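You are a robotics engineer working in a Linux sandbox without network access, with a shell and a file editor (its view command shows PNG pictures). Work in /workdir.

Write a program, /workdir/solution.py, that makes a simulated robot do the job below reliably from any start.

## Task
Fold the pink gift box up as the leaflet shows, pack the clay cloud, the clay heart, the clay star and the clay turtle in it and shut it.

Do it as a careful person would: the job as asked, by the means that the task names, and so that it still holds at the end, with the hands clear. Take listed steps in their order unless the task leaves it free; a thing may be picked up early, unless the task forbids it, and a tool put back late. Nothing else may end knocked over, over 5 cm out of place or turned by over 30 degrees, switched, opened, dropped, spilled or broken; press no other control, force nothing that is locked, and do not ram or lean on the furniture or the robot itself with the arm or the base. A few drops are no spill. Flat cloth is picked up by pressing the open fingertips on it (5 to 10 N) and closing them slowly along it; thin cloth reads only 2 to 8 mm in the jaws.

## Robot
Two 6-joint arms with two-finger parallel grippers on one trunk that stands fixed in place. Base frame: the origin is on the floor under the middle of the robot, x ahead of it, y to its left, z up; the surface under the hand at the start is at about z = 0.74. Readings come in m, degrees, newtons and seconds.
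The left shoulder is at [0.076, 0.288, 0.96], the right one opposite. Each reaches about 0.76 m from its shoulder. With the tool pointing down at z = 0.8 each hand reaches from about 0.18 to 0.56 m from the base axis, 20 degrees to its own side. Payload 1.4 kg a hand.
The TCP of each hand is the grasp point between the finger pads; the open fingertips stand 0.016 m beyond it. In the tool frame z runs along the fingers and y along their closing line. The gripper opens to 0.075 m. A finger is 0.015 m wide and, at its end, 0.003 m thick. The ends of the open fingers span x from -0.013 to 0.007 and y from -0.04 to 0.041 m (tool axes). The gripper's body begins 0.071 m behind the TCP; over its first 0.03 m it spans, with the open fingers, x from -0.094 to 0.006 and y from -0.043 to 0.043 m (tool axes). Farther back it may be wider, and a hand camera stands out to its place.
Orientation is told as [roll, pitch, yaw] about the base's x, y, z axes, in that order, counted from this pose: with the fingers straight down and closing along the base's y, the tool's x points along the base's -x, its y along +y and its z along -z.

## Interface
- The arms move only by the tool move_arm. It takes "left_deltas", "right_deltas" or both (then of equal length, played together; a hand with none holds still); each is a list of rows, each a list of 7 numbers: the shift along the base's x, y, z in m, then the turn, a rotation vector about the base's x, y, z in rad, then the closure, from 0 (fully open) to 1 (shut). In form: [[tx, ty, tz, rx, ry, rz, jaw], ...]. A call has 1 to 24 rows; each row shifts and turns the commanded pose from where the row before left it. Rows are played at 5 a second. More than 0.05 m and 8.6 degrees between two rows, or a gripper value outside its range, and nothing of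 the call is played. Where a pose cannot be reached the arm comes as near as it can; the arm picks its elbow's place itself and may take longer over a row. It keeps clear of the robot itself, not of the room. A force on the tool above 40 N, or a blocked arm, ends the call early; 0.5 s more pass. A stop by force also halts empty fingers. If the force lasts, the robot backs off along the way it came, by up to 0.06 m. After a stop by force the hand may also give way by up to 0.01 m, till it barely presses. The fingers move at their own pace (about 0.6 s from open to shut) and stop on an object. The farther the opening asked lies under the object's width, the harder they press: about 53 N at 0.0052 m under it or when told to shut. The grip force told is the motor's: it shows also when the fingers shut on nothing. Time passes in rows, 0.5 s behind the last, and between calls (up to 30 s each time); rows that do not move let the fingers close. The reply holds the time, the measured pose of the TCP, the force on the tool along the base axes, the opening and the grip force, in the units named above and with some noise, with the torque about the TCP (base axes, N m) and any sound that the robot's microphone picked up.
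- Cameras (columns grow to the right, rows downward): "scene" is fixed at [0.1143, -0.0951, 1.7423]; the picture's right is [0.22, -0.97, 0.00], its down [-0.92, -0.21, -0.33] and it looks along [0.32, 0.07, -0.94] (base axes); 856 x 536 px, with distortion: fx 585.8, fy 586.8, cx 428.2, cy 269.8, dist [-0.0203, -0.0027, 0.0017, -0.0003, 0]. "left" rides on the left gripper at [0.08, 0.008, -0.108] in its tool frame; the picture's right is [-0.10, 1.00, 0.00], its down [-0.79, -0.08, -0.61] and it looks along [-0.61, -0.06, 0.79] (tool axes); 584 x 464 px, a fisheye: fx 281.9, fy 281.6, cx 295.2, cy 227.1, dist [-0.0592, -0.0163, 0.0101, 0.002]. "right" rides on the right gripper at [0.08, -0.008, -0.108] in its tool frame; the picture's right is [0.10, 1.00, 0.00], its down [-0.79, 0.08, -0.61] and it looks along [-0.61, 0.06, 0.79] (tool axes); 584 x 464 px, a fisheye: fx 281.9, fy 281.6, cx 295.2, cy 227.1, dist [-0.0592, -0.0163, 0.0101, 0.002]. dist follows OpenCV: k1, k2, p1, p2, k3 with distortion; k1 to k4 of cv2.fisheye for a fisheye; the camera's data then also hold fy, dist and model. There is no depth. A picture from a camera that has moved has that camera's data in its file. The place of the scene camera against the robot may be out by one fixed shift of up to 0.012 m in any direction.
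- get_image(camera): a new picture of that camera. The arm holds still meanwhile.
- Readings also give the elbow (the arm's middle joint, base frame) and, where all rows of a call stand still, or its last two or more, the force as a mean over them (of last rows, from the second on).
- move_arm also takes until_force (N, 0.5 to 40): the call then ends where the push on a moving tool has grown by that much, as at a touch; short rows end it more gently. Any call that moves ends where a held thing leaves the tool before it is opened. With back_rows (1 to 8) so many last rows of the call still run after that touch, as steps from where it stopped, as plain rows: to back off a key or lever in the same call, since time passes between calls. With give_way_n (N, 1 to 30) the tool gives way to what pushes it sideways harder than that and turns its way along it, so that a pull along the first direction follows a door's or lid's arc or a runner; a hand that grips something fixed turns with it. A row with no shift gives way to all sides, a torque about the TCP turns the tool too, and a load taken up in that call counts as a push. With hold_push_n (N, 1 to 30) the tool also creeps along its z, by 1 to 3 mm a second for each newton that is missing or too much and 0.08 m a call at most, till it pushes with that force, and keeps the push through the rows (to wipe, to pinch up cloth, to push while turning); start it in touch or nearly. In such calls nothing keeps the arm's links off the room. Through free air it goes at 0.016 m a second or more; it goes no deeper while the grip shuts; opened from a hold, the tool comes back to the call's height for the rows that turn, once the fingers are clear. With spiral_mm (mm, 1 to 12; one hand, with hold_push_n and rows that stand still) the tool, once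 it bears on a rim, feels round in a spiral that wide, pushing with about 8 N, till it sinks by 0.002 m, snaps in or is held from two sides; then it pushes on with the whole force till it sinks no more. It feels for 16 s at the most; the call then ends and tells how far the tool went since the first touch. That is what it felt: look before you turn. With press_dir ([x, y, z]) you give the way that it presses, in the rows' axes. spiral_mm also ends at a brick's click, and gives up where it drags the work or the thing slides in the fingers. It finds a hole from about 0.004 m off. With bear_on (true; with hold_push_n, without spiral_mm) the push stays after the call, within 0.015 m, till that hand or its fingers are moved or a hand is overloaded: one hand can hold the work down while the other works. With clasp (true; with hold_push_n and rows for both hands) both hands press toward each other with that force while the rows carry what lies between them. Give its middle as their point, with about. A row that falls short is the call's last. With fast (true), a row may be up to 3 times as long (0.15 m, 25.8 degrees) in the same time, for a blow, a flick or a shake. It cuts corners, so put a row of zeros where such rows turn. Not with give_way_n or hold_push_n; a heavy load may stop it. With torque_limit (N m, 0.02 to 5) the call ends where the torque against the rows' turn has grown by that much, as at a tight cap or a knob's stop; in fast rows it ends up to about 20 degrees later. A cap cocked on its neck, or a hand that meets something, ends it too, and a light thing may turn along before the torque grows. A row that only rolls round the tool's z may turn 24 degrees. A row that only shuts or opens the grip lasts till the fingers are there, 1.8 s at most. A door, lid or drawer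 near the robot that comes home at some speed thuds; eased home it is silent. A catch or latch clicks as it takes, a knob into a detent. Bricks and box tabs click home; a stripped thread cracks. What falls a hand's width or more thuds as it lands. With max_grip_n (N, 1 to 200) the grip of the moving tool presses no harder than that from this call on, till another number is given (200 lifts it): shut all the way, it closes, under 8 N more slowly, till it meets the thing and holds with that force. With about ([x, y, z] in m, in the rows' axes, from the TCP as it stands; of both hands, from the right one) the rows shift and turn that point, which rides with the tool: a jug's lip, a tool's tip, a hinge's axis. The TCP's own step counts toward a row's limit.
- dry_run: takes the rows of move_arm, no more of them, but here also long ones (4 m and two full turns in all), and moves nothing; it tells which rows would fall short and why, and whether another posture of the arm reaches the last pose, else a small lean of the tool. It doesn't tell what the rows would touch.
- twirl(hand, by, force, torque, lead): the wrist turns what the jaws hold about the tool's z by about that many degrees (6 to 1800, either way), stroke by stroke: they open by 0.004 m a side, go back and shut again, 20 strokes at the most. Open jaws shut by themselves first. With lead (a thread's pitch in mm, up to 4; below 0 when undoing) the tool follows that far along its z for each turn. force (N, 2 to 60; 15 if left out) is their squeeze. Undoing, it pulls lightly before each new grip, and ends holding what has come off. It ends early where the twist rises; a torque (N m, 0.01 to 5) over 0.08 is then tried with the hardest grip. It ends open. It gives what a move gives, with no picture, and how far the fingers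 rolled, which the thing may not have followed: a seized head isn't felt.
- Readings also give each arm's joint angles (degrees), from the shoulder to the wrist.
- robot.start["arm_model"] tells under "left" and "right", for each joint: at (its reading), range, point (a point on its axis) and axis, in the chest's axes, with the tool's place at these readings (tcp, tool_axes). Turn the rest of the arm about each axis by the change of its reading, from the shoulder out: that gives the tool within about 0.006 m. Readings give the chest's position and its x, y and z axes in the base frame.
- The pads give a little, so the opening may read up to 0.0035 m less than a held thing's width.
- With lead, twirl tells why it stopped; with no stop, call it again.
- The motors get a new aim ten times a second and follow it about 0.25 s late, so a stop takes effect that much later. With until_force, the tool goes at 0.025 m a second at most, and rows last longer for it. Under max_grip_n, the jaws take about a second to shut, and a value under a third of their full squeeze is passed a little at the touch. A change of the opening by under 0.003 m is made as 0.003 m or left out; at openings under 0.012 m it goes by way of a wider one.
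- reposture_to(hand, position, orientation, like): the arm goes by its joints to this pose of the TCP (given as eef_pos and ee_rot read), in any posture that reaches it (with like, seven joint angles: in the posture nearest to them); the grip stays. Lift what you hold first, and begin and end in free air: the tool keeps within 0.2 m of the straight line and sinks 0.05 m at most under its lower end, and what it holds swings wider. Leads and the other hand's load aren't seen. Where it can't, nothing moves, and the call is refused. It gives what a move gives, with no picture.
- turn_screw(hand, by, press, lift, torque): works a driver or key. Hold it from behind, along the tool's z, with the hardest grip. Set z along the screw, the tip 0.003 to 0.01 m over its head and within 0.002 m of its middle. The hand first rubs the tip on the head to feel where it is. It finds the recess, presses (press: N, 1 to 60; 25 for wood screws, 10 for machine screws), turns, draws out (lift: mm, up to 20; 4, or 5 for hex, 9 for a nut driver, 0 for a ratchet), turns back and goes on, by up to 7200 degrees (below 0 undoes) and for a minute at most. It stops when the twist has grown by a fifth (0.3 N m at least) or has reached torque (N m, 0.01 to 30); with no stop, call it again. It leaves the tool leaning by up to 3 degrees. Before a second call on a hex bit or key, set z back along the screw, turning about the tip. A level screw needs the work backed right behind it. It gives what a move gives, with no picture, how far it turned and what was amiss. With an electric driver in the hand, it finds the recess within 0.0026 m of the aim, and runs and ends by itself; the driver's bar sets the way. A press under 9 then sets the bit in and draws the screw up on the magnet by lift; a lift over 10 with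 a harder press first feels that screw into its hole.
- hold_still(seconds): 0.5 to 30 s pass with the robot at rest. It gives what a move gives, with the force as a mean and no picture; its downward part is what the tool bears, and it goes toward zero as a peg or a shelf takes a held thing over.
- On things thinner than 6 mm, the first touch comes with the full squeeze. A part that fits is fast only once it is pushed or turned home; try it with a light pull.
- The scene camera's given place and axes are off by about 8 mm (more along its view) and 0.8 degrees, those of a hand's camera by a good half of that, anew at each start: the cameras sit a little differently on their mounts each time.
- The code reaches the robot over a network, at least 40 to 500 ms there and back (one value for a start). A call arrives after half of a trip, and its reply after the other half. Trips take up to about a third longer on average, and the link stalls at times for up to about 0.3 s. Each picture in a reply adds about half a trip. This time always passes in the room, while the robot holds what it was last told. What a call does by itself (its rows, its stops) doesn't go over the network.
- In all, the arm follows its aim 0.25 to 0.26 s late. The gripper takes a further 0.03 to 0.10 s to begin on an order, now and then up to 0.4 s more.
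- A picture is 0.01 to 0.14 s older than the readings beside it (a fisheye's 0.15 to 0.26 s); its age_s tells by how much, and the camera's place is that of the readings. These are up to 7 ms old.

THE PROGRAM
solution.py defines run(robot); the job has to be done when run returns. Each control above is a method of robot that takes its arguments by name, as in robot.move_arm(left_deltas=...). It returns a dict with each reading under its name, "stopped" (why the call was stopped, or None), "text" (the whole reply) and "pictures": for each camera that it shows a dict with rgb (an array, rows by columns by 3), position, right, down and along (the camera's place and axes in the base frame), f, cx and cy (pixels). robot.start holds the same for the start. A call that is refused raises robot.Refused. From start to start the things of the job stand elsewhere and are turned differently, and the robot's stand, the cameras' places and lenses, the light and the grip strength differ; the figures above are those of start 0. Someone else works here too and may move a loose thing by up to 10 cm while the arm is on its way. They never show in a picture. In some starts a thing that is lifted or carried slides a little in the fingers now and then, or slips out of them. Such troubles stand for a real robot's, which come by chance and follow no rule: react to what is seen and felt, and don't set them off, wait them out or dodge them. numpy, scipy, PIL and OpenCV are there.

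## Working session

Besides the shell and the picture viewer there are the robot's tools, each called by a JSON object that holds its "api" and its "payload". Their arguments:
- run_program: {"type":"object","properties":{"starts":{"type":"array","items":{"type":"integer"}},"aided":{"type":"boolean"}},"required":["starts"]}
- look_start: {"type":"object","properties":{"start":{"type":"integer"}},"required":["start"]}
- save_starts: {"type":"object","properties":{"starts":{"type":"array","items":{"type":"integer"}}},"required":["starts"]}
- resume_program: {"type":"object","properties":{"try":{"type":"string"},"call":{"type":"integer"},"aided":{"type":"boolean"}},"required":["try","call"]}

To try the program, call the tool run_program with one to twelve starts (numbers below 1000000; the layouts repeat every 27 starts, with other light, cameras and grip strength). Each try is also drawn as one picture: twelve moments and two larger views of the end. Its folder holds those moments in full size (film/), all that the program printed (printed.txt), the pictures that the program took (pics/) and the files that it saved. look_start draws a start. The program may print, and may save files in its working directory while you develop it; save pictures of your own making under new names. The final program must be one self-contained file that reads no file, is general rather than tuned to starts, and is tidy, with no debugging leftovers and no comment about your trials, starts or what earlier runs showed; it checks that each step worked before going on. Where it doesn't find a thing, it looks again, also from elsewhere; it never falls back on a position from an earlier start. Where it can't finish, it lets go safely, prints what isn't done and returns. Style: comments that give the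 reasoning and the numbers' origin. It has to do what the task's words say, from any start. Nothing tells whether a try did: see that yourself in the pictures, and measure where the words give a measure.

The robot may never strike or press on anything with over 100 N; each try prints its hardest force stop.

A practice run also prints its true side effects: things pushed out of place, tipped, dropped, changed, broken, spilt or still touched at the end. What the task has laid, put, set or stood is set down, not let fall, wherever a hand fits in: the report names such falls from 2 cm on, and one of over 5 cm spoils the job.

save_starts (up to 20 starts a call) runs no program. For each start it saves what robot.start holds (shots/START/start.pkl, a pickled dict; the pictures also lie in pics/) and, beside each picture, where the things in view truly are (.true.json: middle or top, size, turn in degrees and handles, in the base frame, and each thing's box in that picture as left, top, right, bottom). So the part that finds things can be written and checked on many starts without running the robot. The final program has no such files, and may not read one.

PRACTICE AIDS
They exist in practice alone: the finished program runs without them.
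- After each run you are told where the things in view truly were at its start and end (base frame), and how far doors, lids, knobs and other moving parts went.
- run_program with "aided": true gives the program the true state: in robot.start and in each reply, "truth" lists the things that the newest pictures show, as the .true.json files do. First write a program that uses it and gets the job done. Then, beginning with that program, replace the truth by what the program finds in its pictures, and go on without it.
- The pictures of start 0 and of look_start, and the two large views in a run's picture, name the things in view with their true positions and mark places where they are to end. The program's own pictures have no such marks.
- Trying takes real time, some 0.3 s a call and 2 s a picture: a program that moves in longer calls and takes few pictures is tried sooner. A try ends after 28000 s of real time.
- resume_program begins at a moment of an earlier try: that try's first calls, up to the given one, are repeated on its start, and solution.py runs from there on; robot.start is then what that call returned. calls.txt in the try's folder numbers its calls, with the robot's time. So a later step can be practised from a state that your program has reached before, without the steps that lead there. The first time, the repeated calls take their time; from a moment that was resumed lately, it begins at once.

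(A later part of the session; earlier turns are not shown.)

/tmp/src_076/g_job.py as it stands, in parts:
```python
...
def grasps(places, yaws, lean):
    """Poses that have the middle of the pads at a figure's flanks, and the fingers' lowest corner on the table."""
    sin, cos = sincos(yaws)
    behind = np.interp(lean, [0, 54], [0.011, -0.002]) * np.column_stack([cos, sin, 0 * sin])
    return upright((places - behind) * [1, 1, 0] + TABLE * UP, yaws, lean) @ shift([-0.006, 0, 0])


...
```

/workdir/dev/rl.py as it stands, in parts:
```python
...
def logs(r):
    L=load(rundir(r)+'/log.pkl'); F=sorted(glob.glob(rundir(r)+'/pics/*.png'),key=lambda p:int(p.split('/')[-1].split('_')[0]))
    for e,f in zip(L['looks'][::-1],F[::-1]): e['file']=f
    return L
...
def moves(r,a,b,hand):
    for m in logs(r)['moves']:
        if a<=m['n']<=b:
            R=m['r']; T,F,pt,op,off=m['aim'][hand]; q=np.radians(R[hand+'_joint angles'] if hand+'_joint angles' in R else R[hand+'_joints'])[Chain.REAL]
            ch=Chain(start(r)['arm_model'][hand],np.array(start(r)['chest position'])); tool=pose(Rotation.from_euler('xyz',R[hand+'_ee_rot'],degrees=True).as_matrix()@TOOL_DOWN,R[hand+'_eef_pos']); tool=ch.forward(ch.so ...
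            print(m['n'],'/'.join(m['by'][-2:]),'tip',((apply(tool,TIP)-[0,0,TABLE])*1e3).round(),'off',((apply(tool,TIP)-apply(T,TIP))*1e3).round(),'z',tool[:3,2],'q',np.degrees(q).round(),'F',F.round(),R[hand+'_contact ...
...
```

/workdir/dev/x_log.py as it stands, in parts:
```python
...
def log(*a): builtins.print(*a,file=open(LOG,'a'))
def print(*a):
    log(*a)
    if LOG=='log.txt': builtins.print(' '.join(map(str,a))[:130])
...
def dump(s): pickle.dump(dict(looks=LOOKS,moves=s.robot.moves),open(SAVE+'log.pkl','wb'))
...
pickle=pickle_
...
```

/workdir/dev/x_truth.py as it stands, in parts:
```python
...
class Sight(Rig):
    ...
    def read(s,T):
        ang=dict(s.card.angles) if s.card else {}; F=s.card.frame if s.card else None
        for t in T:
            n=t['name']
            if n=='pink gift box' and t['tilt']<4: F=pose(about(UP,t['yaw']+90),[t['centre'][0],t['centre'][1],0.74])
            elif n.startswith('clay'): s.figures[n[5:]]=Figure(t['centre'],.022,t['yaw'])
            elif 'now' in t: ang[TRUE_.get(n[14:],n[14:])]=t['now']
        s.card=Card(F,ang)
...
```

```bash
cd /workdir; cat src/f_steps.py
```

```text
# ---------------------------------------------------------------------------
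# The leaflet's steps
# ---------------------------------------------------------------------------
PROP = 58  # degrees by which the flat blank is tilted at first
PROPPED = 20  # a side that rests at this angle props the blank up far enough
SCOOPED = 15  # and at this one it lets a finger get under it
SQUEEZE = 10.5  # N against its cut edge meanwhile
BACK = kept(90 - 22)  # where the back wall rests; led by the lid's far end, it lags by 22 degrees
DWELL = 7  # s; a crease takes about this long to keep what it can of a fold


def ray(degrees):
    """In crease axes: the way that a panel points at this angle."""
    sin, cos = sincos(degrees)
    return np.array([cos, 0, sin])


class Stance:
    """Poses of a hand whose jaws open across a crease of the floor, in the card's axes."""

    def __init__(self, name, facing, lean, along=0.0):
        self.name, self.axes = name, PANELS[name].axes
        self.facing, self.lean, self.along = facing, lean, along

    def aim(self, place, rise, finger=0.0, force=(0, 0, 0), opening=None):
        """Puts a fingertip at a place in the crease's axes; the hand rises from it at this angle.

        finger: -1 for the outer finger, 1 for the inner one, 0 for the middle between them.
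        """
        sin, cos = sincos(self.lean)
        z = self.facing * LEFT * sin - ray(rise) * cos
        x = -self.facing * LEFT * cos - ray(rise) * sin
        y = np.cross(z, x)
        # A leaning finger touches with its corner on the camera's side.
        point = TIP + [0.006 * (self.lean > 0), finger * (opening or 0) / 2 * (y @ ray(rise + 90)), 0]
        tool = pose(np.column_stack([x, y, z]), place + self.along * LEFT) @ shift(-point)
        return Aim(tool, force, point, opening).within(self.axes)

    def at_edge(self, angle, force=(0, 0, 0), off=(0, 0, 0)):
        """The outer finger against a side's cut edge, with the blank tilted about the opposite side's crease."""
        place = 0.2045 * ray(angle) - 0.153 * AHEAD - CARD / 2 * ray(angle + 90)
        return self.aim(place + off, 80 + 0.3 * angle, -1, force, 0.025)

    def lifting(self, angle, squeeze):
        """Friction on the edge holds half of the squeeze; the far crease yields to 1.5 N there."""
        return self.at_edge(angle, np.interp(angle, [0, 13], [-3, 1.5]) * ray(angle + 90) - squeeze * ray(angle))


def propped(shape, name, angle):
    """The blank tilted up about a side's crease, while that side stays on the table."""
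    return shape.bent({name: angle}).at(hinge(PANELS[name].crease, PANELS[name].axis, -angle))


WIDE, NARROW = 0.065, 0.016  # the opening before and after a back ear is brought over the back


def treading(way, opening, height=0.0, newtons=0.0):
    """The hand that is to pinch a back ear, with its inner fingertip on the back wall below that grip."""
    tool = way.tools[2]
    inward = -np.sign(tool[1, 1] * PANELS[way.name].crease[1]) * LEFT
    corner = TIP + (0.006 if tool[2, 0] < 0 else -0.009) * AHEAD  # the lower one
    spot = apply(tool, corner + NARROW / 2 * inward) * [1, 1, 0] + (CARD + height) * UP
    point = corner + opening / 2 * inward
    return Aim(shift(spot - apply(tool, point)) @ tool, -newtons * UP, point, opening)


# Rolling the front over, step by step: the front's angle, that of rim and inner wall together, how far out on the
# inner wall the inner fingertip is (mm), how the hand rises from it, and the opening (mm; 0 puts the outer finger
# against the front). The front comes up till it meets the ears. Rim and inner wall have equally strong creases 7 mm
# apart; the rim's is to yield first, so the finger keeps near it and then slides down the inner wall, pulling at it.
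CURL = [(32, 0, 20, 58, 22), (50, 0, 20, 63, 34), (65, 0, 22, 68, 40), (78, 4, 26, 70, 40), (88, 12, 30, 70, 44),
        (89, 32, 30, 68, 58), (89, 52, 28, 66, 68), (89, 70, 22, 64, 68), (88, 86, 19, 62, 64), (87, 102, 21, 62, 52),
        (87, 118, 25, 64, 0), (87, 134, 30, 70, 0)]


def curl_steps(front, turned):
    """A wall that was rolled over before has sprung back to a hook, which the open jaws take from above."""
    if turned < 60:
        return CURL
    # The front stays upright only if the tabs stand on the floor.
    if front > 78:
        return CURL[-1:]
    out = np.interp(turned, [70, 105], [28, 45])
    return [(front, turned, out, 62, 70), ((front + 90) / 2, turned + 10, 0.8 * out, 62, 66),
            *(step for step in CURL if step[1] > min(turned + 10, 100))]


def curl(stance, front, turned, out, rise, opening):
    place = (0.051 * ray(front) + 0.007 * ray(front + min(0.85 * turned, 90)) + out / 1000 * ray(front + turned)
             - CARD / 2 * ray(front + turned + 90) + 0.003 * max(0, 1 - turned / 90) * AHEAD)
    touching = (CARD / 2 - place @ ray(front - 90)) / sincos(rise + 90 - front)[0]
    return stance.aim(place, rise, 1, opening=opening / 1000 or touching)


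def lid_at(shape, swing):
    """As the lid is pushed, the back wall goes first, till it meets the ears."""
    lid = max(shape.angles["lid"], swing - 88)
    return shape.bent({"back": swing - lid, "lid": lid})


# The lid is shut with the jaws as a fork over the bend between lid and flap. One fingertip bears on the lid, and the
# other finger's pad lies flat on the flap, which is thus bent by just 180 degrees less the hand's slant to the lid.
SLANT = 68
INSIDE = 169  # at this swing the flap is 14 mm inside the box, and the finger on it is just over the rim
ALONE = 116  # from this swing of back and lid together, the table's friction can hold the box


def fork(stance, shape, swing, opening, out=0.042, slant=SLANT):
    """The fingertip on the lid is so far from the bend. Early on, the finger's pad carries the lid's end."""
    rise = max(swing, ALONE) - slant
    lid = inverse(stance.axes) @ lid_at(shape, swing).axes("lid")
    out -= max(0, rise - swing) / 4000  # while the flap points at the hand's body
    place = apply(lid, np.array([0.1535, 0, -CARD / 2])) - out * ray(max(swing, rise))
    # Either crease takes 0.26 N m at most, 0.12 m from the fork. A push along the lid turns that force downward.
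    force = np.interp(swing - shape.angles["back"] - shape.angles["lid"], [0, 55, 68], [0, 1.5, 2.2])
    push = np.interp(swing, [ALONE, 140, 180], [4, 1.8, 0]) * (opening < OPEN)
    return stance.aim(place, rise, -1, force * lid[:3, 2] - push * lid[:3, 0], opening)


class Folder(Worker):
    def plan_first_side(self, name, held, slides):
        shape, ways = self.shape(), []
        # The crease lags 9 degrees behind the finger, and the blank's weight takes 6 of those that it keeps.
        keeps = shape.angles[held] if shape.angles[held] >= PROPPED else kept(PROP - 9)
        first = 2 * (shape.angles[held] >= PROPPED)  # a side that has kept a fold props the blank without a lift
        high, low = propped(shape, held, PROP), propped(shape, held, min(keeps - 6, 17))
        shapes = [shape, high, low, low, shape.bent({name: 55, held: keeps})]
        for arm, facing, lean, slant, twist in itertools.product(
                self.arms, (1, -1), (0, 15), (14, 26, 38), (0, 12, 24)):
            stance, grip = Stance(name, facing, lean), pinch(name, 0, 0.026, -facing * slant, -facing)
            loads = [stance.lifting(angle, SQUEEZE) for angle in (0, PROP)]
            taking = low.bent({name: max(twist, shape.angles[name])}).frames[name] @ grip
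            taking = shift(apply(low.frames[name] @ grip, TIP) - apply(taking, TIP)) @ taking
            tools = [loads[0].tool, loads[1].tool, backed(taking, HOVER), taking, shapes[-1].frames[name] @ grip]
            ways.append(Way(arm, tools[first:], shapes[first:], [0.025, 0.025, 0.06, 0.06, 0.003][first:], NAMES,
                            twist / 200, name=name, held=held, stance=stance, loads=loads[first:] + [Aim(taking)]))
        spot = PANELS[held].crease[:2] + 0.014 * PANELS[held].outward[:2]
        # The steps that follow need the lid to point away from the robot, so a blank that lies crosswise is turned now.
        return self.choose(ways, self.presses([spot], [propped(shape, held, 0), high, low][first:], 14), slides,
                           heading=np.interp(self.fickle, [0.3, 0.4], [60, 180]))

    def first_side(self):
        """Nothing stands up yet to be gripped, and no finger gets under the flat card.

        So one hand holds a side down, and the other lifts the whole blank by the opposite cut edge, till that side's
        crease keeps it propped up. Then it pinches the raised side in the air.
        """
        pairs = [pair for pair in (SIDES, SIDES[::-1]) if self.card.angles[pair[0]] < self.card.angles[pair[1]] + 6]
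        slides = self.any_slides()
        plan = self.best_of(lambda pair: self.plan_first_side(*pair, slides), pairs)
        self.bring(plan)
        way, helper = plan.way, plan.helper
        arm, low, flat = way.arm, way.shapes[-2], self.card.angles[way.held] < PROPPED
        self.park(*self.arms)
        if flat:
            self.hover(arm, way.stance.at_edge(0, off=(0.02, 0, 0.025)).tool, 0.025)
        self.press(helper)
        # If the finger slips, the edge has mostly kept a little height, and the next lift gets under it.
        if flat and not any(self.prop_up(way, helper.arm) for _ in range(3)):
            raise Trouble("the blank slips off the finger")
        self.believe(self.card.bent({way.held: way.shapes[-1].angles[way.held]}))
        self.travel(arm, self.card.frame @ way.tools[-3], OPEN, card=low.at(self.card.frame @ low.frame))
        self.move({arm: self.on_card(way.tools[-2])})
        self.clamp(arm)
        self.lift_off(helper.arm)
        self.move({arm: self.on_card(Aim(way.tools[-1], -2 * UP))})
        self.fold_side(arm, way.name, 55)

    def prop_up(self, way, helper):
        """One lift by the cut edge; tells whether the finger has kept it to the top."""
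        def edge(*where, **more):
            return self.on_card(way.stance.at_edge(*where, **more))

        arm, hold, rest = way.arm, helper.aim, way.shapes[2].angles[way.held]
        lifts = [self.on_card(way.stance.lifting(angle, SQUEEZE)) for angle in np.linspace(0, PROP, 9)]
        self.move({arm: edge(0, off=(0.016, 0, 0.015))})
        # The fingertip has to meet the edge at its very foot, so it stays pressed on the table till it is there.
        self.move({arm: [edge(0, (0, 0, -down), (0.008, 0, 0)) for down in (0, 6)]}, step=0.005)
        bracing = hold.pushing(hold.force - 0.3 * lifts[0].force * [1, 1, 0])
        self.move({arm: edge(0, (-SQUEEZE, 0, -6)), helper: bracing}, step=0.004, rest=1)
        for part, angle in ((lifts[:4], 3 / 8 * PROP), (lifts[4:], PROP)):
            self.move({arm: part}, step=0.006)
            if norm(apply(arm.tool, arm.point) - apply(arm.aim.tool, arm.point)) > 0.03:
                self.move({arm: [edge(angle, off=(0, 0, 0.015)), edge(angle, off=(0.03, 0, 0.015))], helper: hold})
                return False
        self.wait(DWELL)
        self.move({arm: [edge(PROP - 14, -4 * ray(PROP - 14)), edge(rest + 8), edge(rest + 8, off=(0.02, 0, 0.012))],
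                   helper: hold})
        return True

    def fold_side(self, arm, name, now):
        """Folds a pinched side far over, so that it rests upright; the table bears the floor."""
        self.believe(self.card.bent({name: now}))
        grip = inverse(self.card.frames[name]) @ arm.aim.tool
        self.holder = Way(arm, np.eye(4), [self.shape()], wall=name, grip=grip)
        self.park(self.other(arm))
        top, deepest, rest = 141, 152, 90
        shapes = [self.shape().bent({name: angle}) for angle in (now, rest, 115, top)]
        # The hand's body can go no lower than to the top angle, but a side that leans out lifts its ears into the
        # rim's way. So the jaws open a little, and the upper fingertip presses on till the edge is on the lower one.
        axes = PANELS[name].axes
        out = apply(inverse(axes) @ grip, TIP + np.outer([-0.009, 0.006], AHEAD))[:, 0].min()
        opening = CARD + (0.051 - out) * sincos(deepest - top)[0]
        lower = out * (ray(deepest) - ray(top)) + (opening - CARD) / 2 * ray(top + 90)
        tools = [shape.frames[name] @ grip for shape in shapes]
        push = axes[:3, :3] @ (24 * ray(deepest + 104))
        pressing = Aim(shift(axes[:3, :3] @ lower) @ tools[-1], push, opening=opening)
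        # Where there is no room for the whole push, a part of it will do.
        ways = [Way(arm, tools, shapes, 0.003, NAMES, cost, wall=name, grip=grip, loads=loads, give=0.17)
                for loads, cost in (([pressing], 0), ([], 0.7))]
        self.bring(self.choose(ways, slides=self.slides(ways[:1])))

        def aims(first, last, down):
            return [Aim(self.card.bent({name: angle}).frames[name] @ grip, -down * UP, opening=0)
                    for angle in np.linspace(first, last, 9)[1:]]

        self.move({arm: aims(now, top, 3)})
        # An arm that yields too far to the push is stopped as blocked; then it pushes less.
        for share in (1, 0.6, 0.3):
            with contextlib.suppress(Trouble):
                self.loosely(arm, self.on_card(pressing.pushing(share * push)), step=0.003, rest=2)
                break
        self.wait(DWELL)
        back = aims(top, rest, 1)
        self.loosely(arm, back[0], step=0.004, rest=2)
        self.move({arm: back[1:] + aims(rest, rest, 0)[:1]}, step=0.016)
        self.check_grip(arm)
        # On the way its ears have borne on the flat front and back, and stand a little outward now.
        ears = {ear: -10 for ear in FOLDS if PANELS[ear].parent == name and self.card.angles[ear] < 30}
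        self.believe(self.card.bent({name: rest} | ears), 0.008)

    def pinch_ways(self, name, grips, paths, costs=None, twisted=False):
        """Each grip on a panel with each path of shapes. If twisted, the hand comes turned as for the second shape."""
        ways = []
        for shapes, cost in zip(paths, costs or [0] * len(paths)):
            frames = np.array([shape.frames[name] for shape in shapes])
            result = {fold: angle for fold, angle in shapes[-1].angles.items() if angle != self.card.angles[fold]}
            for grip in grips:
                tools = frames @ grip
                if twisted:
                    tools[0] = shift(apply(tools[0], TIP) - apply(tools[1], TIP)) @ tools[1]
                tools = [backed(tools[0], HOVER), *tools, backed(tools[-1], HOVER)]
                openings = [AROUND] * 2 + [0.003] * (len(shapes) - 1) + [0.03]
                ways += [Way(arm, tools, [shapes[0], *shapes, shapes[-1]], openings, [name], cost, name=name, grip=grip,
                             twisted=twisted, lifted=None, ushered=False, result=result) for arm in self.arms]
        return ways

    def follow(self, way, shapes, **options):
        """Leads the pinched panel through these shapes; the holding hand keeps the floor on the table."""
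< truncated lines 252-353 >
...any_slides()

        def plan(name):
            # The back wall jams on ears that stand out; the front is rolled over them with more force.
            now, top = shape.angles[name], 152 if "back" in name else 142
            outer = np.sign(PANELS[name].axis[1] * -PANELS[name].crease[1])  # which way the ear's top edge lies
            grips = [pinch(name, 0, 0.04, outer * slant, outer * flip)
                     for slant, flip in ((90, 1), (102, 1), (114, 1), (78, 1), (66, 1), (62, -1), (50, -1))]
            side, ushered = PANELS[name].parent, name in BACK_EARS and now < 12
            # The hand may come turned, which spares its wrist; to tread on the back it leans inward as well.
            starts = itertools.product((22, 34), (10, 5)) if ushered else [(now + twist, 0) for twist in (0, 15, 28)]
            paths, costs = [], []
            for first, lean in starts:
                paths.append([shape, shape.bent({name: first, side: 90 + lean} if lean else {name: first}),
                              *(shape.bent({name: angle}) for angle in (max(first, 60), 105, top, kept(top)))])
                costs.append((first - 22) / 200 + (10 - lean) / 30 if ushered else (first - now) / 200)
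            ways = self.pinch_ways(name, grips, paths, costs, twisted=True)
            for way in ways if ushered else ():
                entry = treading(way, WIDE).tool
                way.tools, way.ushered = np.array([backed(entry, 0.075), entry, *way.tools[2:]]), True
                way.openings, way.touches = [WIDE, WIDE, *way.openings[2:]], [name, "back", "lid", "floor"]
            return self.plan_crease(ways, [wall for wall in SIDES if wall != side], slides)

        self.crease(self.best_of(plan, names))

    def raise_front(self):
        """Step 4. The hand on a side lifts the blank's front end, so that the other can pinch the front by a corner."""
        shape = self.shape()
        shapes = [shape.bent({"front": angle}).at(hinge(np.array([0.33, 0, 0]), LEFT, pitch))
                  for angle, pitch in ((shape.angles["front"], 9), (30, 5), (55, 0), (78, 0), (kept(72), 0))]
        grips = [pinch("front", 0.054 * s, 0.032, slant * s, flip)
                 for s in (1, -1) for slant in (30, 38, 46, 54) for flip in (1, -1)]
        ways = self.pinch_ways("front", grips, [shapes])
        for way in ways:
            # The held side and the arm yield, so that the corner hangs some 0.035 m low; that takes 5 degrees more.
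            way.touches, way.lifted = ["front", "rim", "inner"], shape.at(hinge(np.array([0.33, 0, 0]), LEFT, 9 + 5))
        self.crease(self.plan_crease(ways, SIDES))

    def front(self):
        """Step 5: rim and inner wall roll over the ears, and the tabs click."""
        shape, ways = self.shape(), []
        up = shape.bent({"front": 85})
        over = shape.bent({"front": 88, "rim": 90, "inner": 90})
        turned = shape.angles["rim"] + shape.angles["inner"]
        steps = curl_steps(shape.angles["front"], turned)
        for arm, facing, lean, along in itertools.product(self.arms, (1, -1), (0, 14, 26), (-0.02, 0, 0.02)):
            stance = Stance("front", facing, lean, along)
            aims = [curl(stance, *steps[0]).within(shift(-0.04 * AHEAD if turned < 60 else 0.04 * UP)),
                    *(curl(stance, *CURL[n]) for n in (4, 8, -1)),
                    stance.aim(0.004 * UP, 90, opening=0.009)]
            ways.append(Way(arm, [aim.tool for aim in aims], [shape, up, up, over, over],
                            [aim.opening for aim in aims], NAMES, abs(along) + lean / 400, stance=stance))
        spots = list(itertools.product((0.02, 0.04), (-0.025, 0.025)))
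        plan = self.choose(ways, self.presses(spots, [shape], 20), self.any_slides())
        way, helper, arm, stance = plan.way, plan.helper, plan.way.arm, plan.way.stance
        self.bring(plan)
        self.let_go()
        self.park(arm)
        self.press(helper)
        self.hover(arm, way.tools[0], way.openings[0])
        force = np.zeros(3)
        self.believe(self.card.bent({"front": kept(85)}))
        for step in steps:
            force = self.steer(arm, self.on_card(curl(stance, *step)), force)
        self.lock(arm, stance)

    def lock(self, arm, stance):
        """Squeezes the rolled wall together and presses its tabs into their slots."""
        def wall(inward, height, down=0, opening=0):
            return self.on_card(stance.aim(np.array([-inward, 0, height]), 90, 0, -down * UP, opening))

        # The tabs have to ride over the floor, and friction locks them unless the finger is at the inner wall's foot.
        self.loosely(arm, [self.on_card(stance.aim(np.array([-0.026, 0, 0.005]), 90, 1, -down * UP, 0.029))
                           for down in (9, 0)], step=0.005)
        arm.wanted_opening = 0
        self.loosely(arm, arm.aim, rest=5, max_grip_n=40)
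        self.loosely(arm, wall(0.0035, 0.005), step=0.005, rest=2)
        # Front, ear and inner wall read 8.5 mm together.
        if not 0.007 < arm.opening < 0.012 or apply(arm.tool, TIP)[2] > TABLE + 0.02:
            raise Trouble("the inner wall is not down")
        # The soft arm has gone to where the wall really is.
        felt = (arm.tool - arm.aim.tool)[:3, 3] @ self.card.frame[:3, 0]
        self.believe(self.card.at(self.card.frame @ shift(felt * AHEAD)))
        # Sliding down with a light grip, the pads draw the tabs into the slots; without that the wall springs back.
        loose = arm.opening + 0.003
        for _ in range(3):
            self.loosely(arm, wall(0.0035, 0.005, 0, loose), rest=2)
            self.loosely(arm, wall(0.0035, 0.017, 0, loose), rest=1)
            self.loosely(arm, wall(0.0035, 0.017), rest=6, max_grip_n=13)
            self.loosely(arm, [wall(0.0035, 0.003, down) for down in (24, 24, 5)], step=0.005)
            if self.locked:
                break
        self.loosely(arm, wall(0.0035, 0.004, 0, 0.02), rest=3)
        self.believe(self.card.bent(dict.fromkeys(TRAY, 90)), doubt=4)
        # The rim still slopes up to its inner crease; that ridge is pressed level.
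        for inward in (0.0055, 0.008, 0.003):
            self.move({arm: wall(inward, 0.085, opening=arm.wanted_opening)})
            self.jaws(arm, 0)
            if arm.opening > 0.003:
                raise Trouble("the wall has come up with the hand")
            self.move({arm: wall(inward, 0.07)})
            self.settle(arm)
            self.move({arm: [wall(inward, 0.052, down) for down in (0, 8, 15, 22)]}, step=0.005, rest=2)
            self.lift_off(arm)
            if self.locked:
                break
        else:
            raise Trouble("the tabs have not clicked")
        # The hand on the floor is close to the back ears, and the next step depends on these.
        helper = self.other(arm)
        self.lift_off(helper)
        self.believe(self.card.bent(dict.fromkeys(BACK_EARS, 86)), 0.003, BACK_EARS, 10)
        self.park(arm)
        self.travel(helper, backed(helper.aim.tool, 0.06), OPEN)
        self.look(helper)

    def back(self):
        """Step 6. The hand on the front wall tilts the tray, so that the other can pinch the lid's far end."""
        shape = self.shape()
        flat = shape.angles["back"] + shape.angles["lid"] < 15
        start = shape.at(hinge(np.array([-0.083, 0, 0]), -LEFT, 15)) if flat else shape
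        shapes = [start] + [shape.bent({"back": angle}) for angle in (26, 60, 90, BACK)]
        grips = [pinch("flap", along, 0.012, slant, flip) for along in (-0.03, 0.03)
                 for slant in (-75, -55, -35, -15, 15, 35, 55, 75) for flip in (1, -1)]
        ways = self.pinch_ways("flap", grips, [shapes])
        for way in ways:
            way.touches, way.lifted = ["flap", "lid"], start if flat else None
        self.crease(self.plan_crease(ways, ["front"]))

    def wing(self, name):
        """Step 7. A wing that rests short of square lands on a side's top edge, so it is folded far over."""
        shape, now, top = self.shape(), self.card.angles[name], 158
        end = PANELS[name].axis[0]  # along the crease, which way the lid's end lies
        # Only at the wing's outer corner is there room for a finger inside so deep a fold.
        grips = [pinch(name, -end * 0.04, out, -end * slant, -end)
                 for out, slant in ((0.034, 70), (0.033, 62), (0.031, 52), (0.029, 42))]
        paths, costs = [], []
        # The pinch also leads the springy lid, so that the wrist can reach the whole way; led far down, it stays down.
        for first, last in itertools.product((-12, 0, 18, 36), repeat=2):
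            steps = [(now, 0), (now + 8, 0), (now + 20, first), (85, (first + last) / 2), (top, last), (kept(top), 0)]
            # Deep in the fold the hand's body brushes the flat flap, which gives way.
            paths.append([shape.bent({"flap": shape.angles["flap"] - 25 * (angle == top), name: angle,
                                      "back": shape.angles["back"] + more}) for angle, more in steps])
            costs.append(sum(max(more / 800, -more / 120) for more in (first, last)))
        ways = self.pinch_ways(name, grips, paths, costs, twisted=True)
        for way in ways:
            way.touches = [name, "lid", "flap"]
        self.crease(self.plan_crease(ways, ["front"]), ["back", "lid"])

    def flap(self):
        """Step 7. The flap is left well short of square, as only its spring against the inner wall holds the lid."""
        shape, now, back, top = self.shape(), self.card.angles["flap"], self.card.angles["back"], 127
        grips = [pinch("flap", along, 0.025, slant, flip) for along in (-0.02, 0, 0.02)
                 for slant in (-38, -28, -15, 0, 15, 28, 38) for flip in (1, -1)]
        paths, costs = [], []
        for first, last in itertools.product((back, back + 18, back + 36), (BACK - 7, BACK - 14)):
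            steps = [(now, back), (now + 8, back), (now + 20, first), (70, (first + last) / 2), (top, last),
                     (kept(top), min(back, BACK))]
            # Deep in the fold the hand's body may brush the wings, which give way.
            paths.append([shape.bent({"flap": angle, "back": swing} | {wing: 80 for wing in WINGS if angle == top})
                          for angle, swing in steps])
            costs.append((first - back) / 800 + (BACK - 7 - last) / 60)
        ways = self.pinch_ways("flap", grips, paths, costs, twisted=True)
        self.crease(self.plan_crease(ways, ["front"]), ["back", "lid", *WINGS])

    def shut(self):
        """Step 8. One hand holds the front wall till the lid is well past upright; the other does the rest alone."""
        shape = self.shape()
        first = min(shape.angles["back"] + shape.angles["lid"], INSIDE - 9)
        closing, wedged = max(first, ALONE), 0.041
        swings = [first - 8, first, *np.maximum(first, [70, 95, ALONE, 140]), INSIDE, 180]
        shapes = [lid_at(shape, max(swing, first)) for swing in swings]
        ways = []
        for arm, facing, lean, along in itertools.product(self.arms, (1, -1), (0, 12, 24, 36), (-0.02, 0.02)):
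            stance = Stance("back", facing, lean, along)
            aims = [fork(stance, shape, swing, wedged if swing > closing else OPEN) for swing in swings[:-1]]
            aims.append(fork(stance, shape, 180, OPEN, slant=94))
            ways.append(Way(arm, [aim.tool for aim in aims], shapes, [aim.opening for aim in aims], NAMES,
                            lean / 300, stance=stance))
        plan = self.choose(ways, self.wall_grips(["front"], shapes[:5]) if first < ALONE else (), self.any_slides())
        arm, stance = plan.way.arm, plan.way.stance

        def lead(swing, opening, out=0.042, more=0.0):
            """Pushes the lid to this swing, with some more force; gives how far the fingertip lags."""
            aim = self.on_card(fork(stance, shape, swing, opening, out))
            onward = lid_at(self.card, swing).axes("lid")[:3, 2]
            self.loosely(arm, Aim(aim.tool, aim.force + more * onward, aim.point), step=0.008)
            return (apply(aim.tool, aim.point) - apply(arm.tool, aim.point)) @ onward

        self.bring(plan)
        if plan.helper:
            self.move({self.holder.arm: self.holder.arm.aim.pushing(-3 * UP)})
        else:
            self.let_go()
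            self.park(self.other(arm))
        self.hover(arm, backed(plan.way.tools[0], 0.02), OPEN)
        raising = [self.on_card(fork(stance, shape, swing, OPEN)) for swing in np.linspace(first - 8, closing, 12)]
        self.move({arm: raising}, max_grip_n=12)
        # On a lid that lags, the fork would bend the flap so far that it could never hold the lid.
        if lead(closing, OPEN) > 0.009:
            raise Trouble("the lid does not come along")
        self.loosely(arm, self.on_card(fork(stance, shape, closing, wedged)), step=0.004)
        arm.wanted_opening = 0.034
        self.loosely(arm, arm.aim, rest=4)
        self.believe(lid_at(shape, closing).at(self.card.frame))
        self.let_go()
        self.park(self.other(arm))
        more = 0
        for swing in [*np.linspace(closing, INSIDE, 7), INSIDE]:
            # With the pad flat on the flap, the opening tells how deep the bend is in the fork.
            opening = arm.opening
            if opening < arm.wanted_opening + 0.001:
                raise Trouble("the lid's end is not in the fork")
            out = (opening - 0.75 * CARD) / sincos(SLANT)[0]
            # The squeeze also turns the lid back, and the arm yields to that by some 4 mm for each N.
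            more = np.clip(more + lead(swing, opening, out, more) / 0.005, 0, 5)
        # The jaws open ahead of the hand's turn, which lifts the one finger over the rim; else they would cant.
        leaving = [self.on_card(fork(stance, shape, INSIDE + lower, min(OPEN, opening + wider), out, slant))
                   for lower, wider, slant in ((1, 0.004, SLANT), (2, 0.011, 74), (4, 0.02, 84), (7, 0.03, 90))]
        self.loosely(arm, leaving, step=0.004)
        down = self.on_card(fork(stance, shape, 180, OPEN, out, 94))
        self.loosely(arm, [down, down.pushing(-7 * UP)], step=0.006, rest=2)
        self.wait(DWELL)
        self.lift_off(arm)
        self.check_lid()

    def press_lid(self):
        """A lid that stands ajar with its flap inside is pressed home."""
        shape = self.shape()
        way = self.choose(self.presses([(-0.045, -0.02), (-0.045, 0.02)], [lid_at(shape, 180)], 14, 0.054),
                          slides=()).way
        way.tools = shift(0.03 * UP) @ way.tools
        self.park(self.other(way.arm))
        self.press(way)
        self.wait(DWELL)
        self.lift_off(way.arm)
        self.check_lid()

    def check_lid(self):
        """From straight above, an open tray looks much like a shut box; so it is looked at from all round."""
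        self.believe(self.card.bent({"back": 88, "lid": 90, "flap": 88}), 0.005, ["back", "lid"], 30)
        self.look_round()
```

```bash
cd /workdir; cat > /tmp/q.py <<'E'
exec(open('dev/rl.py').read())
r='076_start139'
moves(r,740,752,'left'); print(); moves(r,765,778,'right')
for e in logs(r)['looks']:
    if e['n']>730 and 'heart' in e['truth']['figs']: print(e['n'],e['cam'],e['truth']['figs']['heart']*1e3,e['truth']['yaws']['heart'],e['truth'].get('place'))
E
python3 /tmp/q.py; sed -n 744,780p runs/076_start139/calls.txt | cut -c1-200
```

```text
740 carry/settle tip [326. 432.  21.] off [-0.  0. -1.] z [-0. -0. -1.] q [-21.  29. 118.  34.  88. -36.] F [0. 0. 0.] [1.7, 0.1, 0.4] op 70.1 g 0.1
741 loosely/loosely tip [324. 431.  -1.] off [-2. -1. -1.] z [-0.01 -0.   -1.  ] q [-21.  33. 119.  30.  88. -36.] F [ 0.  0. -4.] [-0.2, -0.4, 6.7] op 70.1 g 0.0
742 carry/jaws tip [325. 431.  -1.] off [-1. -1. -1.] z [-0.01  0.   -1.  ] q [-21.  32. 119.  29.  88. -36.] F [ 0.  0. -4.] [0.3, -0.6, 8.5] op 34.6 g 14.5
743 carry/wait tip [325. 431.  -1.] off [-1. -1. -1.] z [-0.01  0.   -1.  ] q [-21.  32. 119.  29.  88. -36.] F [ 0.  0. -4.] [0.1, 0.4, 8.6] op 34.6 g 14.7
744 pack/carry tip [324. 431.  27.] off [-2. -0. -3.] z [-0.02 -0.   -1.  ] q [-21.  28. 117.  36.  88. -36.] F [0. 0. 0.] [0.5, 0.9, -2.7] op 34.6 g 14.7
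745 carry/travel tip [415. 152. 341.] off [-18. 226. 271.] z [ 0.47 -0.53 -0.71] q [ 7. -0. 90. 54. 60. 32.] F [0. 0. 0.] [-1.0, 0.3, -1.5] op 34.6 g 15.0
746 carry/travel tip [ 484. -207.  206.] off [  51. -132.  136.] z [ 0.57 -0.58 -0.58] q [50. 50. 54. 22. 91. 28.] F [0. 0. 0.] [0.5, 0.2, -0.5] op 34.6 g 14.1
747 carry/travel tip [434. -76.  68.] off [ 1. -2. -2.] z [-0.01  0.   -1.  ] q [  50.   71.   28.   81.   88. -100.] F [0. 0. 0.] [1.0, -0.8, 1.1] op 21.1 g 0.1
748 withdraw/withdraw tip [435. -77.  70.] off [ 1. -1.  2.] z [ 0. -0. -1.] q [  50.   71.   28.   81.   88. -100.] F [0. 0. 0.] [4.0, -5.2, 0.3] op 0.0 g 0.1
749 leave/open_and_leave tip [434. -75.  66.] off [ 0.  1. -2.] z [-0.01  0.   -1.  ] q [  50.   71.   29.   81.   88. -100.] F [0. 0. 0.] [0.9, -3.0, 0.3] op 0.0 g 0.0
750 open_and_leave/jaws tip [435. -76.  72.] off [1. 0. 4.] z [-0. -0. -1.] q [  50.   71.   27.   82.   88. -100.] F [0. 0. 0.] [-2.6, 4.2, -0.3] op 30.0 g 0.1
751 leave/open_and_leave tip [435. -76.  72.] off [1. 0. 4.] z [-0. -0. -1.] q [  50.   71.   27.   82.   88. -100.] F [0. 0. 0.] [-2.7, 3.0, 1.2] op 30.0 g 0.0
752 withdraw/withdraw tip [435. -76.  72.] off [1. 0. 4.] z [-0. -0. -1.] q [  50.   71.   27.   82.   88. -100.] F [0. 0. 0.] [-3.1, 3.5, 0.3] op 30.0 g 0.1

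765 picture/wait tip [407. -93.  52.] off [2. 2. 2.] z [ 0.01  0.   -1.  ] q [26. 46. 81. 57. 88. 30.] F [0. 0. 0.] [-3.1, -2.4, 0.4] op 69.7 g 0.1
767 pack/carry tip [406. -92.  23.] off [1. 0. 1.] z [ 0.    0.01 -1.  ] q [24. 47. 86. 51. 88. 44.] F [0. 0. 0.] [0.8, 1.0, 1.5] op 69.7 g 0.0
768 loosely/loosely tip [406. -93.   3.] off [ 1. -1.  3.] z [ 0. -0. -1.] q [24. 50. 87. 48. 88. 44.] F [ 0.  0. -4.] [-1.3, -0.1, 7.8] op 69.7 g 0.0
769 carry/jaws tip [406. -94.   2.] off [ 1. -1.  2.] z [ 0. -0. -1.] q [24. 50. 86. 48. 88. 44.] F [ 0.  0. -4.] [-1.6, -0.7, 7.7] op 34.4 g 14.6
770 carry/wait tip [406. -94.   2.] off [ 1. -1.  2.] z [ 0. -0. -1.] q [24. 50. 86. 48. 88. 44.] F [ 0.  0. -4.] [-2.5, -0.7, 7.1] op 34.4 g 14.1
771 pack/carry tip [406. -93.  28.] off [ 1. -1. -2.] z [-0.01 -0.   -1.  ] q [24. 47. 85. 53. 88. 44.] F [0. 0. 0.] [1.4, 1.6, -1.9] op 34.4 g 14.9
772 carry/travel tip [429. -87.  70.] off [-0.  1. -0.] z [-0.  0. -1.] q [ 32.  46.  76.  62.  88. -53.] F [0. 0. 0.] [-3.3, -3.6, -0.2] op 34.4 g 14.3
773 loosely/loosely tip [428. -87.   3.] off [-2.  1. -0.] z [-0.    0.01 -1.  ] q [ 32.  52.  81.  51.  88. -54.] F [ 0.  0. -4.] [0.4, 1.3, 5.5] op 34.4 g 14.3
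774 carry/jaws tip [424. -88.   3.] off [-6.  0.  0.] z [-0.02 -0.   -1.  ] q [ 33.  52.  81.  52.  88. -53.] F [ 0.  0. -4.] [-0.2, 0.3, 6.0] op 48.3 g 0.1
775 pack/carry tip [427. -88.  47.] off [-2.  0. -3.] z [-0.01 -0.01 -1.  ] q [ 33.  48.  78.  59.  88. -54.] F [0. 0. 0.] [0.0, -0.3, -1.9] op 48.3 g 0.2
776 picture/wait tip [427. -88.  47.] off [-2.  1. -3.] z [-0.01 -0.01 -1.  ] q [ 33.  48.  78.  59.  88. -54.] F [0. 0. 0.] [0.0, -0.2, -0.7] op 48.3 g 0.0
734 left [331. 420. 749.] (-89.0, 0) [  0.4   -0.06 -93.  ]
738 left [331. 420. 749.] (-89.0, 0) [  0.4   -0.06 -93.  ]
755 scene [ 402. -106.  752.] (25.0, 0) [  0.4   -0.06 -93.  ]
758 left [ 402. -106.  752.] (25.0, 0) [  0.4   -0.06 -93.  ]
762 right [ 402. -106.  752.] (25.0, 0) [  0.4   -0.06 -93.  ]
766 right [ 402. -106.  752.] (25.0, 0) [  0.4   -0.06 -93.  ]
777 right [424. -88. 752.] (130.0, 0) [  0.4   -0.06 -93.  ]
782 left [424. -88. 752.] (130.0, 0) [  0.4   -0.06 -93.  ]
791 left [ 405. -125.  752.] (130.0, 0) [  0.38  -0.09 -93.  ]
798 right [ 405. -120.  752.] (130.0, 0) [  0.38  -0.09 -93.  ]
820 right [ 406. -121.  752.] (129.0, 0) [  0.38  -0.09 -94.  ]
823 scene [ 406. -121.  752.] (129.0, 0) [  0.38  -0.09 -94.  ]
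744 1502.6 s move_arm
745 1507.9 s move_arm
746 1512.4 s move_arm
747 1517.0 s move_arm
748 1518.0 s move_arm
749 1518.8 s move_arm
750 1520.4 s move_arm
751 1521.1 s move_arm
752 1521.9 s move_arm
753 1527.5 s move_arm
754 1532.3 s move_arm
755 1532.3 s get_image
756 1536.0 s move_arm
757 1537.1 s hold_still
758 1537.1 s get_image
759 1540.6 s move_arm
760 1543.0 s move_arm
761 1544.1 s hold_still
762 1544.1 s get_image
763 1546.6 s move_arm
764 1550.9 s move_arm
765 1552.0 s hold_still
766 1552.0 s get_image
767 1555.2 s move_arm
768 1557.6 s move_arm
769 1561.8 s move_arm
770 1563.0 s hold_still
771 1564.2 s move_arm
772 1568.2 s move_arm
773 1572.6 s move_arm
774 1574.2 s move_arm
775 1575.8 s move_arm
776 1576.8 s hold_still
777 1576.9 s get_image
778 1580.4 s dry_run
779 1584.3 s move_arm
780 1589.8 s move_arm
```

View /workdir/runs/076_start139/film.png

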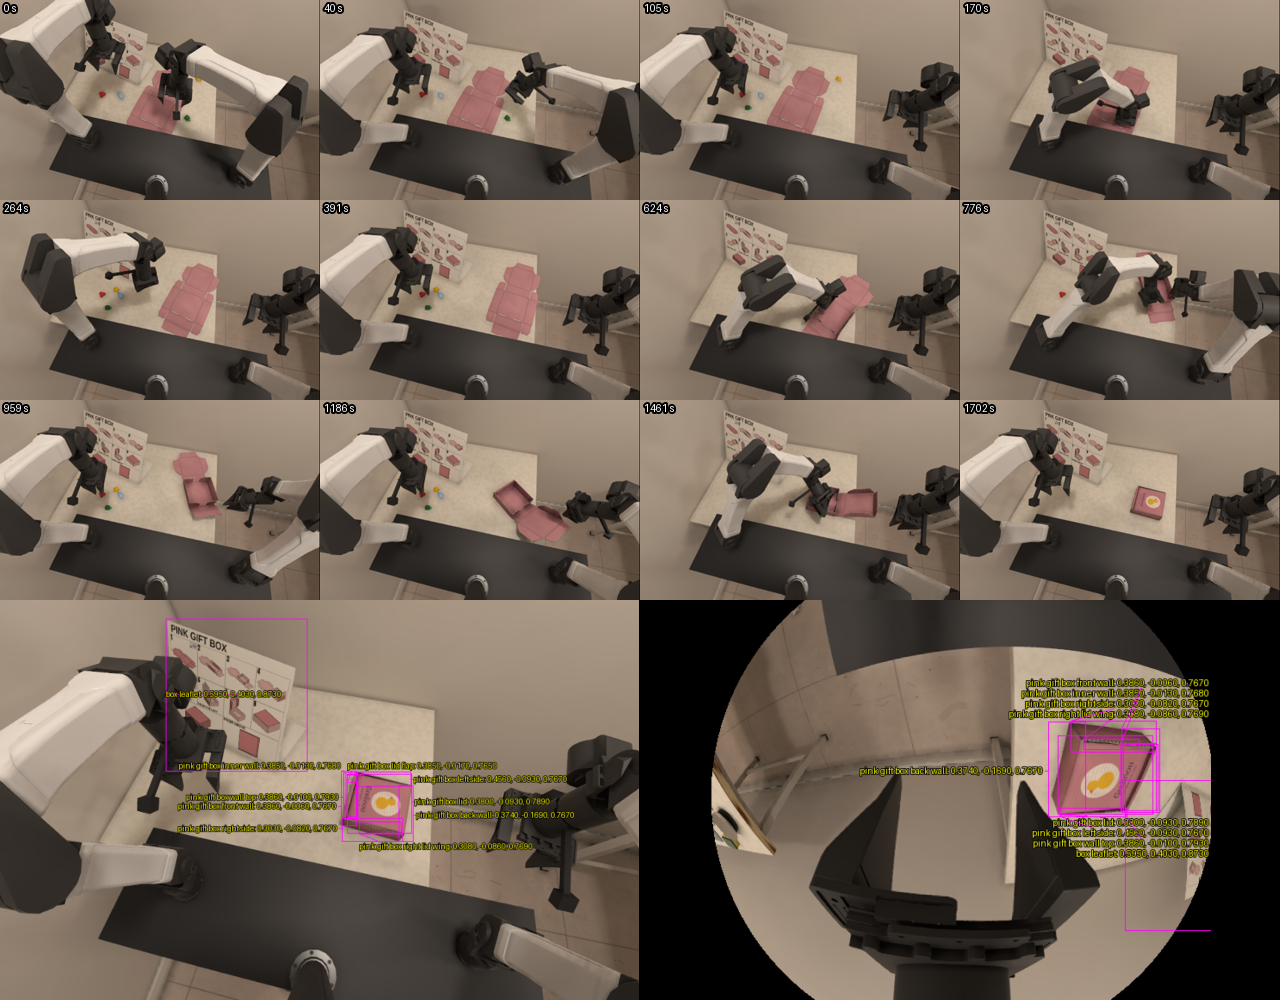

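```bash
cd /workdir; cat > /tmp/q.py <<'E'
import glob,re,collections
rows=[]
for f in sorted(glob.glob('runs/0[67][0-9]_start*/log.txt')):
    if int(f[5:8])<67: continue
    L=open(f).read().split('\n')
    for i,l in enumerate(L):
        m=re.match(r'   grasp (\d+) (\w+) (\w+) rel (\d+) lean (\d+) tilt (\S+) at \[(.*)\] tipz (\S+) op (\S+) g (\d+)',l)
        if m:
            j=i+1; th=0; res='ok'
            while j<len(L) and not L[j].startswith(('STEP','   grasp','  state')):
                if L[j].startswith('      then'): th+=1
                if L[j].startswith('Trouble'): res='T%d '%th+L[j].split(': ',1)[1][:60]; break
                j+=1
            rows.append((m[2],f[5:-8],int(m[1]),m[3],int(m[4]),int(m[5]),m[6],[float(x) for x in m[7].split()],float(m[8]),float(m[9]),int(m[10]),res))
for n in ('heart','star','turtle','cloud'):
    R=[r for r in rows if r[0]==n]; print(n,len(R),'fail',sum(r[-1]!='ok' for r in R))
    for r in R:
        if r[-1]!='ok': print('   ',*r[1:])
import pickle; pickle.dump(rows,open('/tmp/grasps.pkl','wb'))
E
python3 /tmp/q.py
```

```text
heart 101 fail 9
    076_start112 679 left 164 0 0 [-7.1, -7.7, 6.2] -0.7 34.8 13 T1 stopped in row 17 (left hand): the held thing left the tool;
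    076_start112 703 right 120 0 0 [6.0, 1.3, 5.7] 1.7 38.1 11 T2 the heart is not in the right hand
    076_start112 772 left 108 7 1 [-9.5, 9.8, 42.1] 36.8 2.7 12 T0 the heart is not in the left hand
    076_start112 811 left 132 7 0 [-11.3, 24.6, 44.7] 43.7 0.0 4 T0 the heart is not in the left hand
    076_start112 850 left 144 7 0 [-10.2, -0.3, 53.9] 48.4 0.0 45 T0 the heart is not in the left hand
    076_start129 716 left 99 13 0 [1.6, 7.3, 4.3] -2.0 0.0 8 T0 the heart is not in the left hand
    076_start139 743 left 164 0 0 [-8.6, -9.0, 5.6] -1.3 34.6 15 T1 stopped in row 19 (left hand): the held thing left the tool;
    076_start156 708 left 102 13 0 [1.0, 9.4, 4.5] -1.9 0.0 17 T0 the heart is not in the left hand
    076_start183 688 left 83 13 0 [4.6, 4.3, 4.1] -1.6 0.0 10 T0 the heart is not in the left hand
star 174 fail 18
    067_start58 76 right 130 0 0 [1.3, -7.1, 6.2] -0.8 34.6 12 T0 stopped in row 3 (right hand): the held thing left the tool;
    067_start73 63 right 93 0 0 [-11.4, -6.4, 6.2] -0.9 36.4 7 T0 stopped in row 3 (right hand): the held thing left the tool;
    067_start76 156 left 126 1 0 [-10.5, 5.4, 5.4] -1.4 34.2 11 T0 stopped in row 3 (left hand): the held thing left the tool; 
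    069_start105 644 left 20 13 0 [-23.8, -9.3, 9.2] -2.9 0.0 44 T0 the star is not in the left hand
    069_start105 678 left 129 13 0 [-22.8, -8.9, 9.2] -2.8 0.0 9 T0 the star is not in the left hand
    069_start111 78 right 92 1 0 [-8.0, 2.2, 7.2] 0.3 36.6 11 T0 stopped in row 3 (right hand): the held thing left the tool;
    069_start96 131 left 19 0 0 [-13.6, -2.5, 6.1] -0.9 30.5 12 T0 stopped in row 3 (left hand): the held thing left the tool; 
    069_start96 742 left 124 1 0 [-14.8, -6.9, 5.5] -1.4 33.2 12 T0 stopped in row 3 (left hand): the held thing left the tool; 
    069_start98 100 left 58 0 0 [-8.5, -6.1, 6.0] -1.0 36.0 9 T0 stopped in row 3 (left hand): the held thing left the tool; 
    070_start100 67 right 90 0 0 [-9.9, -4.4, 6.1] -1.0 36.2 15 T1 stopped in row 4 (right hand): the held thing left the tool;
    070_start100 124 right 20 1 0 [-9.0, -11.6, 4.7] -2.2 47.6 10 T2 the star is not in the right hand
    070_start100 151 right 65 1 0 [-2.4, -8.8, 5.1] -1.8 56.0 8 T2 the star is not in the right hand
    070_start102 80 right 121 2 0 [-13.1, 9.0, 7.1] -0.3 26.5 14 T0 stopped in row 3 (right hand): the held thing left the tool;
    070_start111 77 right 93 2 0 [-13.0, 4.1, 7.2] 0.6 0.0 10 T0 the star is not in the right hand
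    070_start111 100 right 61 1 0 [-10.7, 0.7, 7.9] 0.9 34.8 17 T2 stopped in row 1 (right hand): the force on the tool passed 
    070_start84 76 right 94 1 0 [-9.3, 3.3, 7.9] 0.9 35.5 7 T2 the star is not in the right hand
    070_start85 76 right 162 0 0 [3.8, -1.6, 6.7] -0.3 36.3 12 T1 stopped in row 10 (right hand): the held thing left the tool
    076_start140 608 left 17 7 0 [-9.0, -0.7, 6.5] -1.5 34.8 7 T0 stopped in row 3 (left hand): the held thing left the tool; 
turtle 151 fail 4
    069_start84 59 right 85 1 0 [-13.6, -3.0, 8.0] 1.1 32.1 13 T0 stopped in row 3 (right hand): the held thing left the tool;
    069_start90 531 left 164 1 0 [-18.3, 13.9, 6.3] -0.9 34.0 8 T0 stopped in row 3 (left hand): the held thing left the tool; 
    070_start102 582 left 42 0 0 [4.0, 2.5, 4.5] -2.5 29.7 9 T0 stopped in row 3 (left hand): the held thing left the tool; 
    076_start140 64 right 133 0 0 [-6.3, -3.5, 5.7] -1.3 36.4 9 T0 stopped in row 3 (right hand): the held thing left the tool;
cloud 83 fail 1
    076_start154 48 left 101 0 0 [-8.9, -13.5, 5.2] -1.8 30.5 10 T1 stopped in row 6 (left hand): the held thing left the tool; 
```

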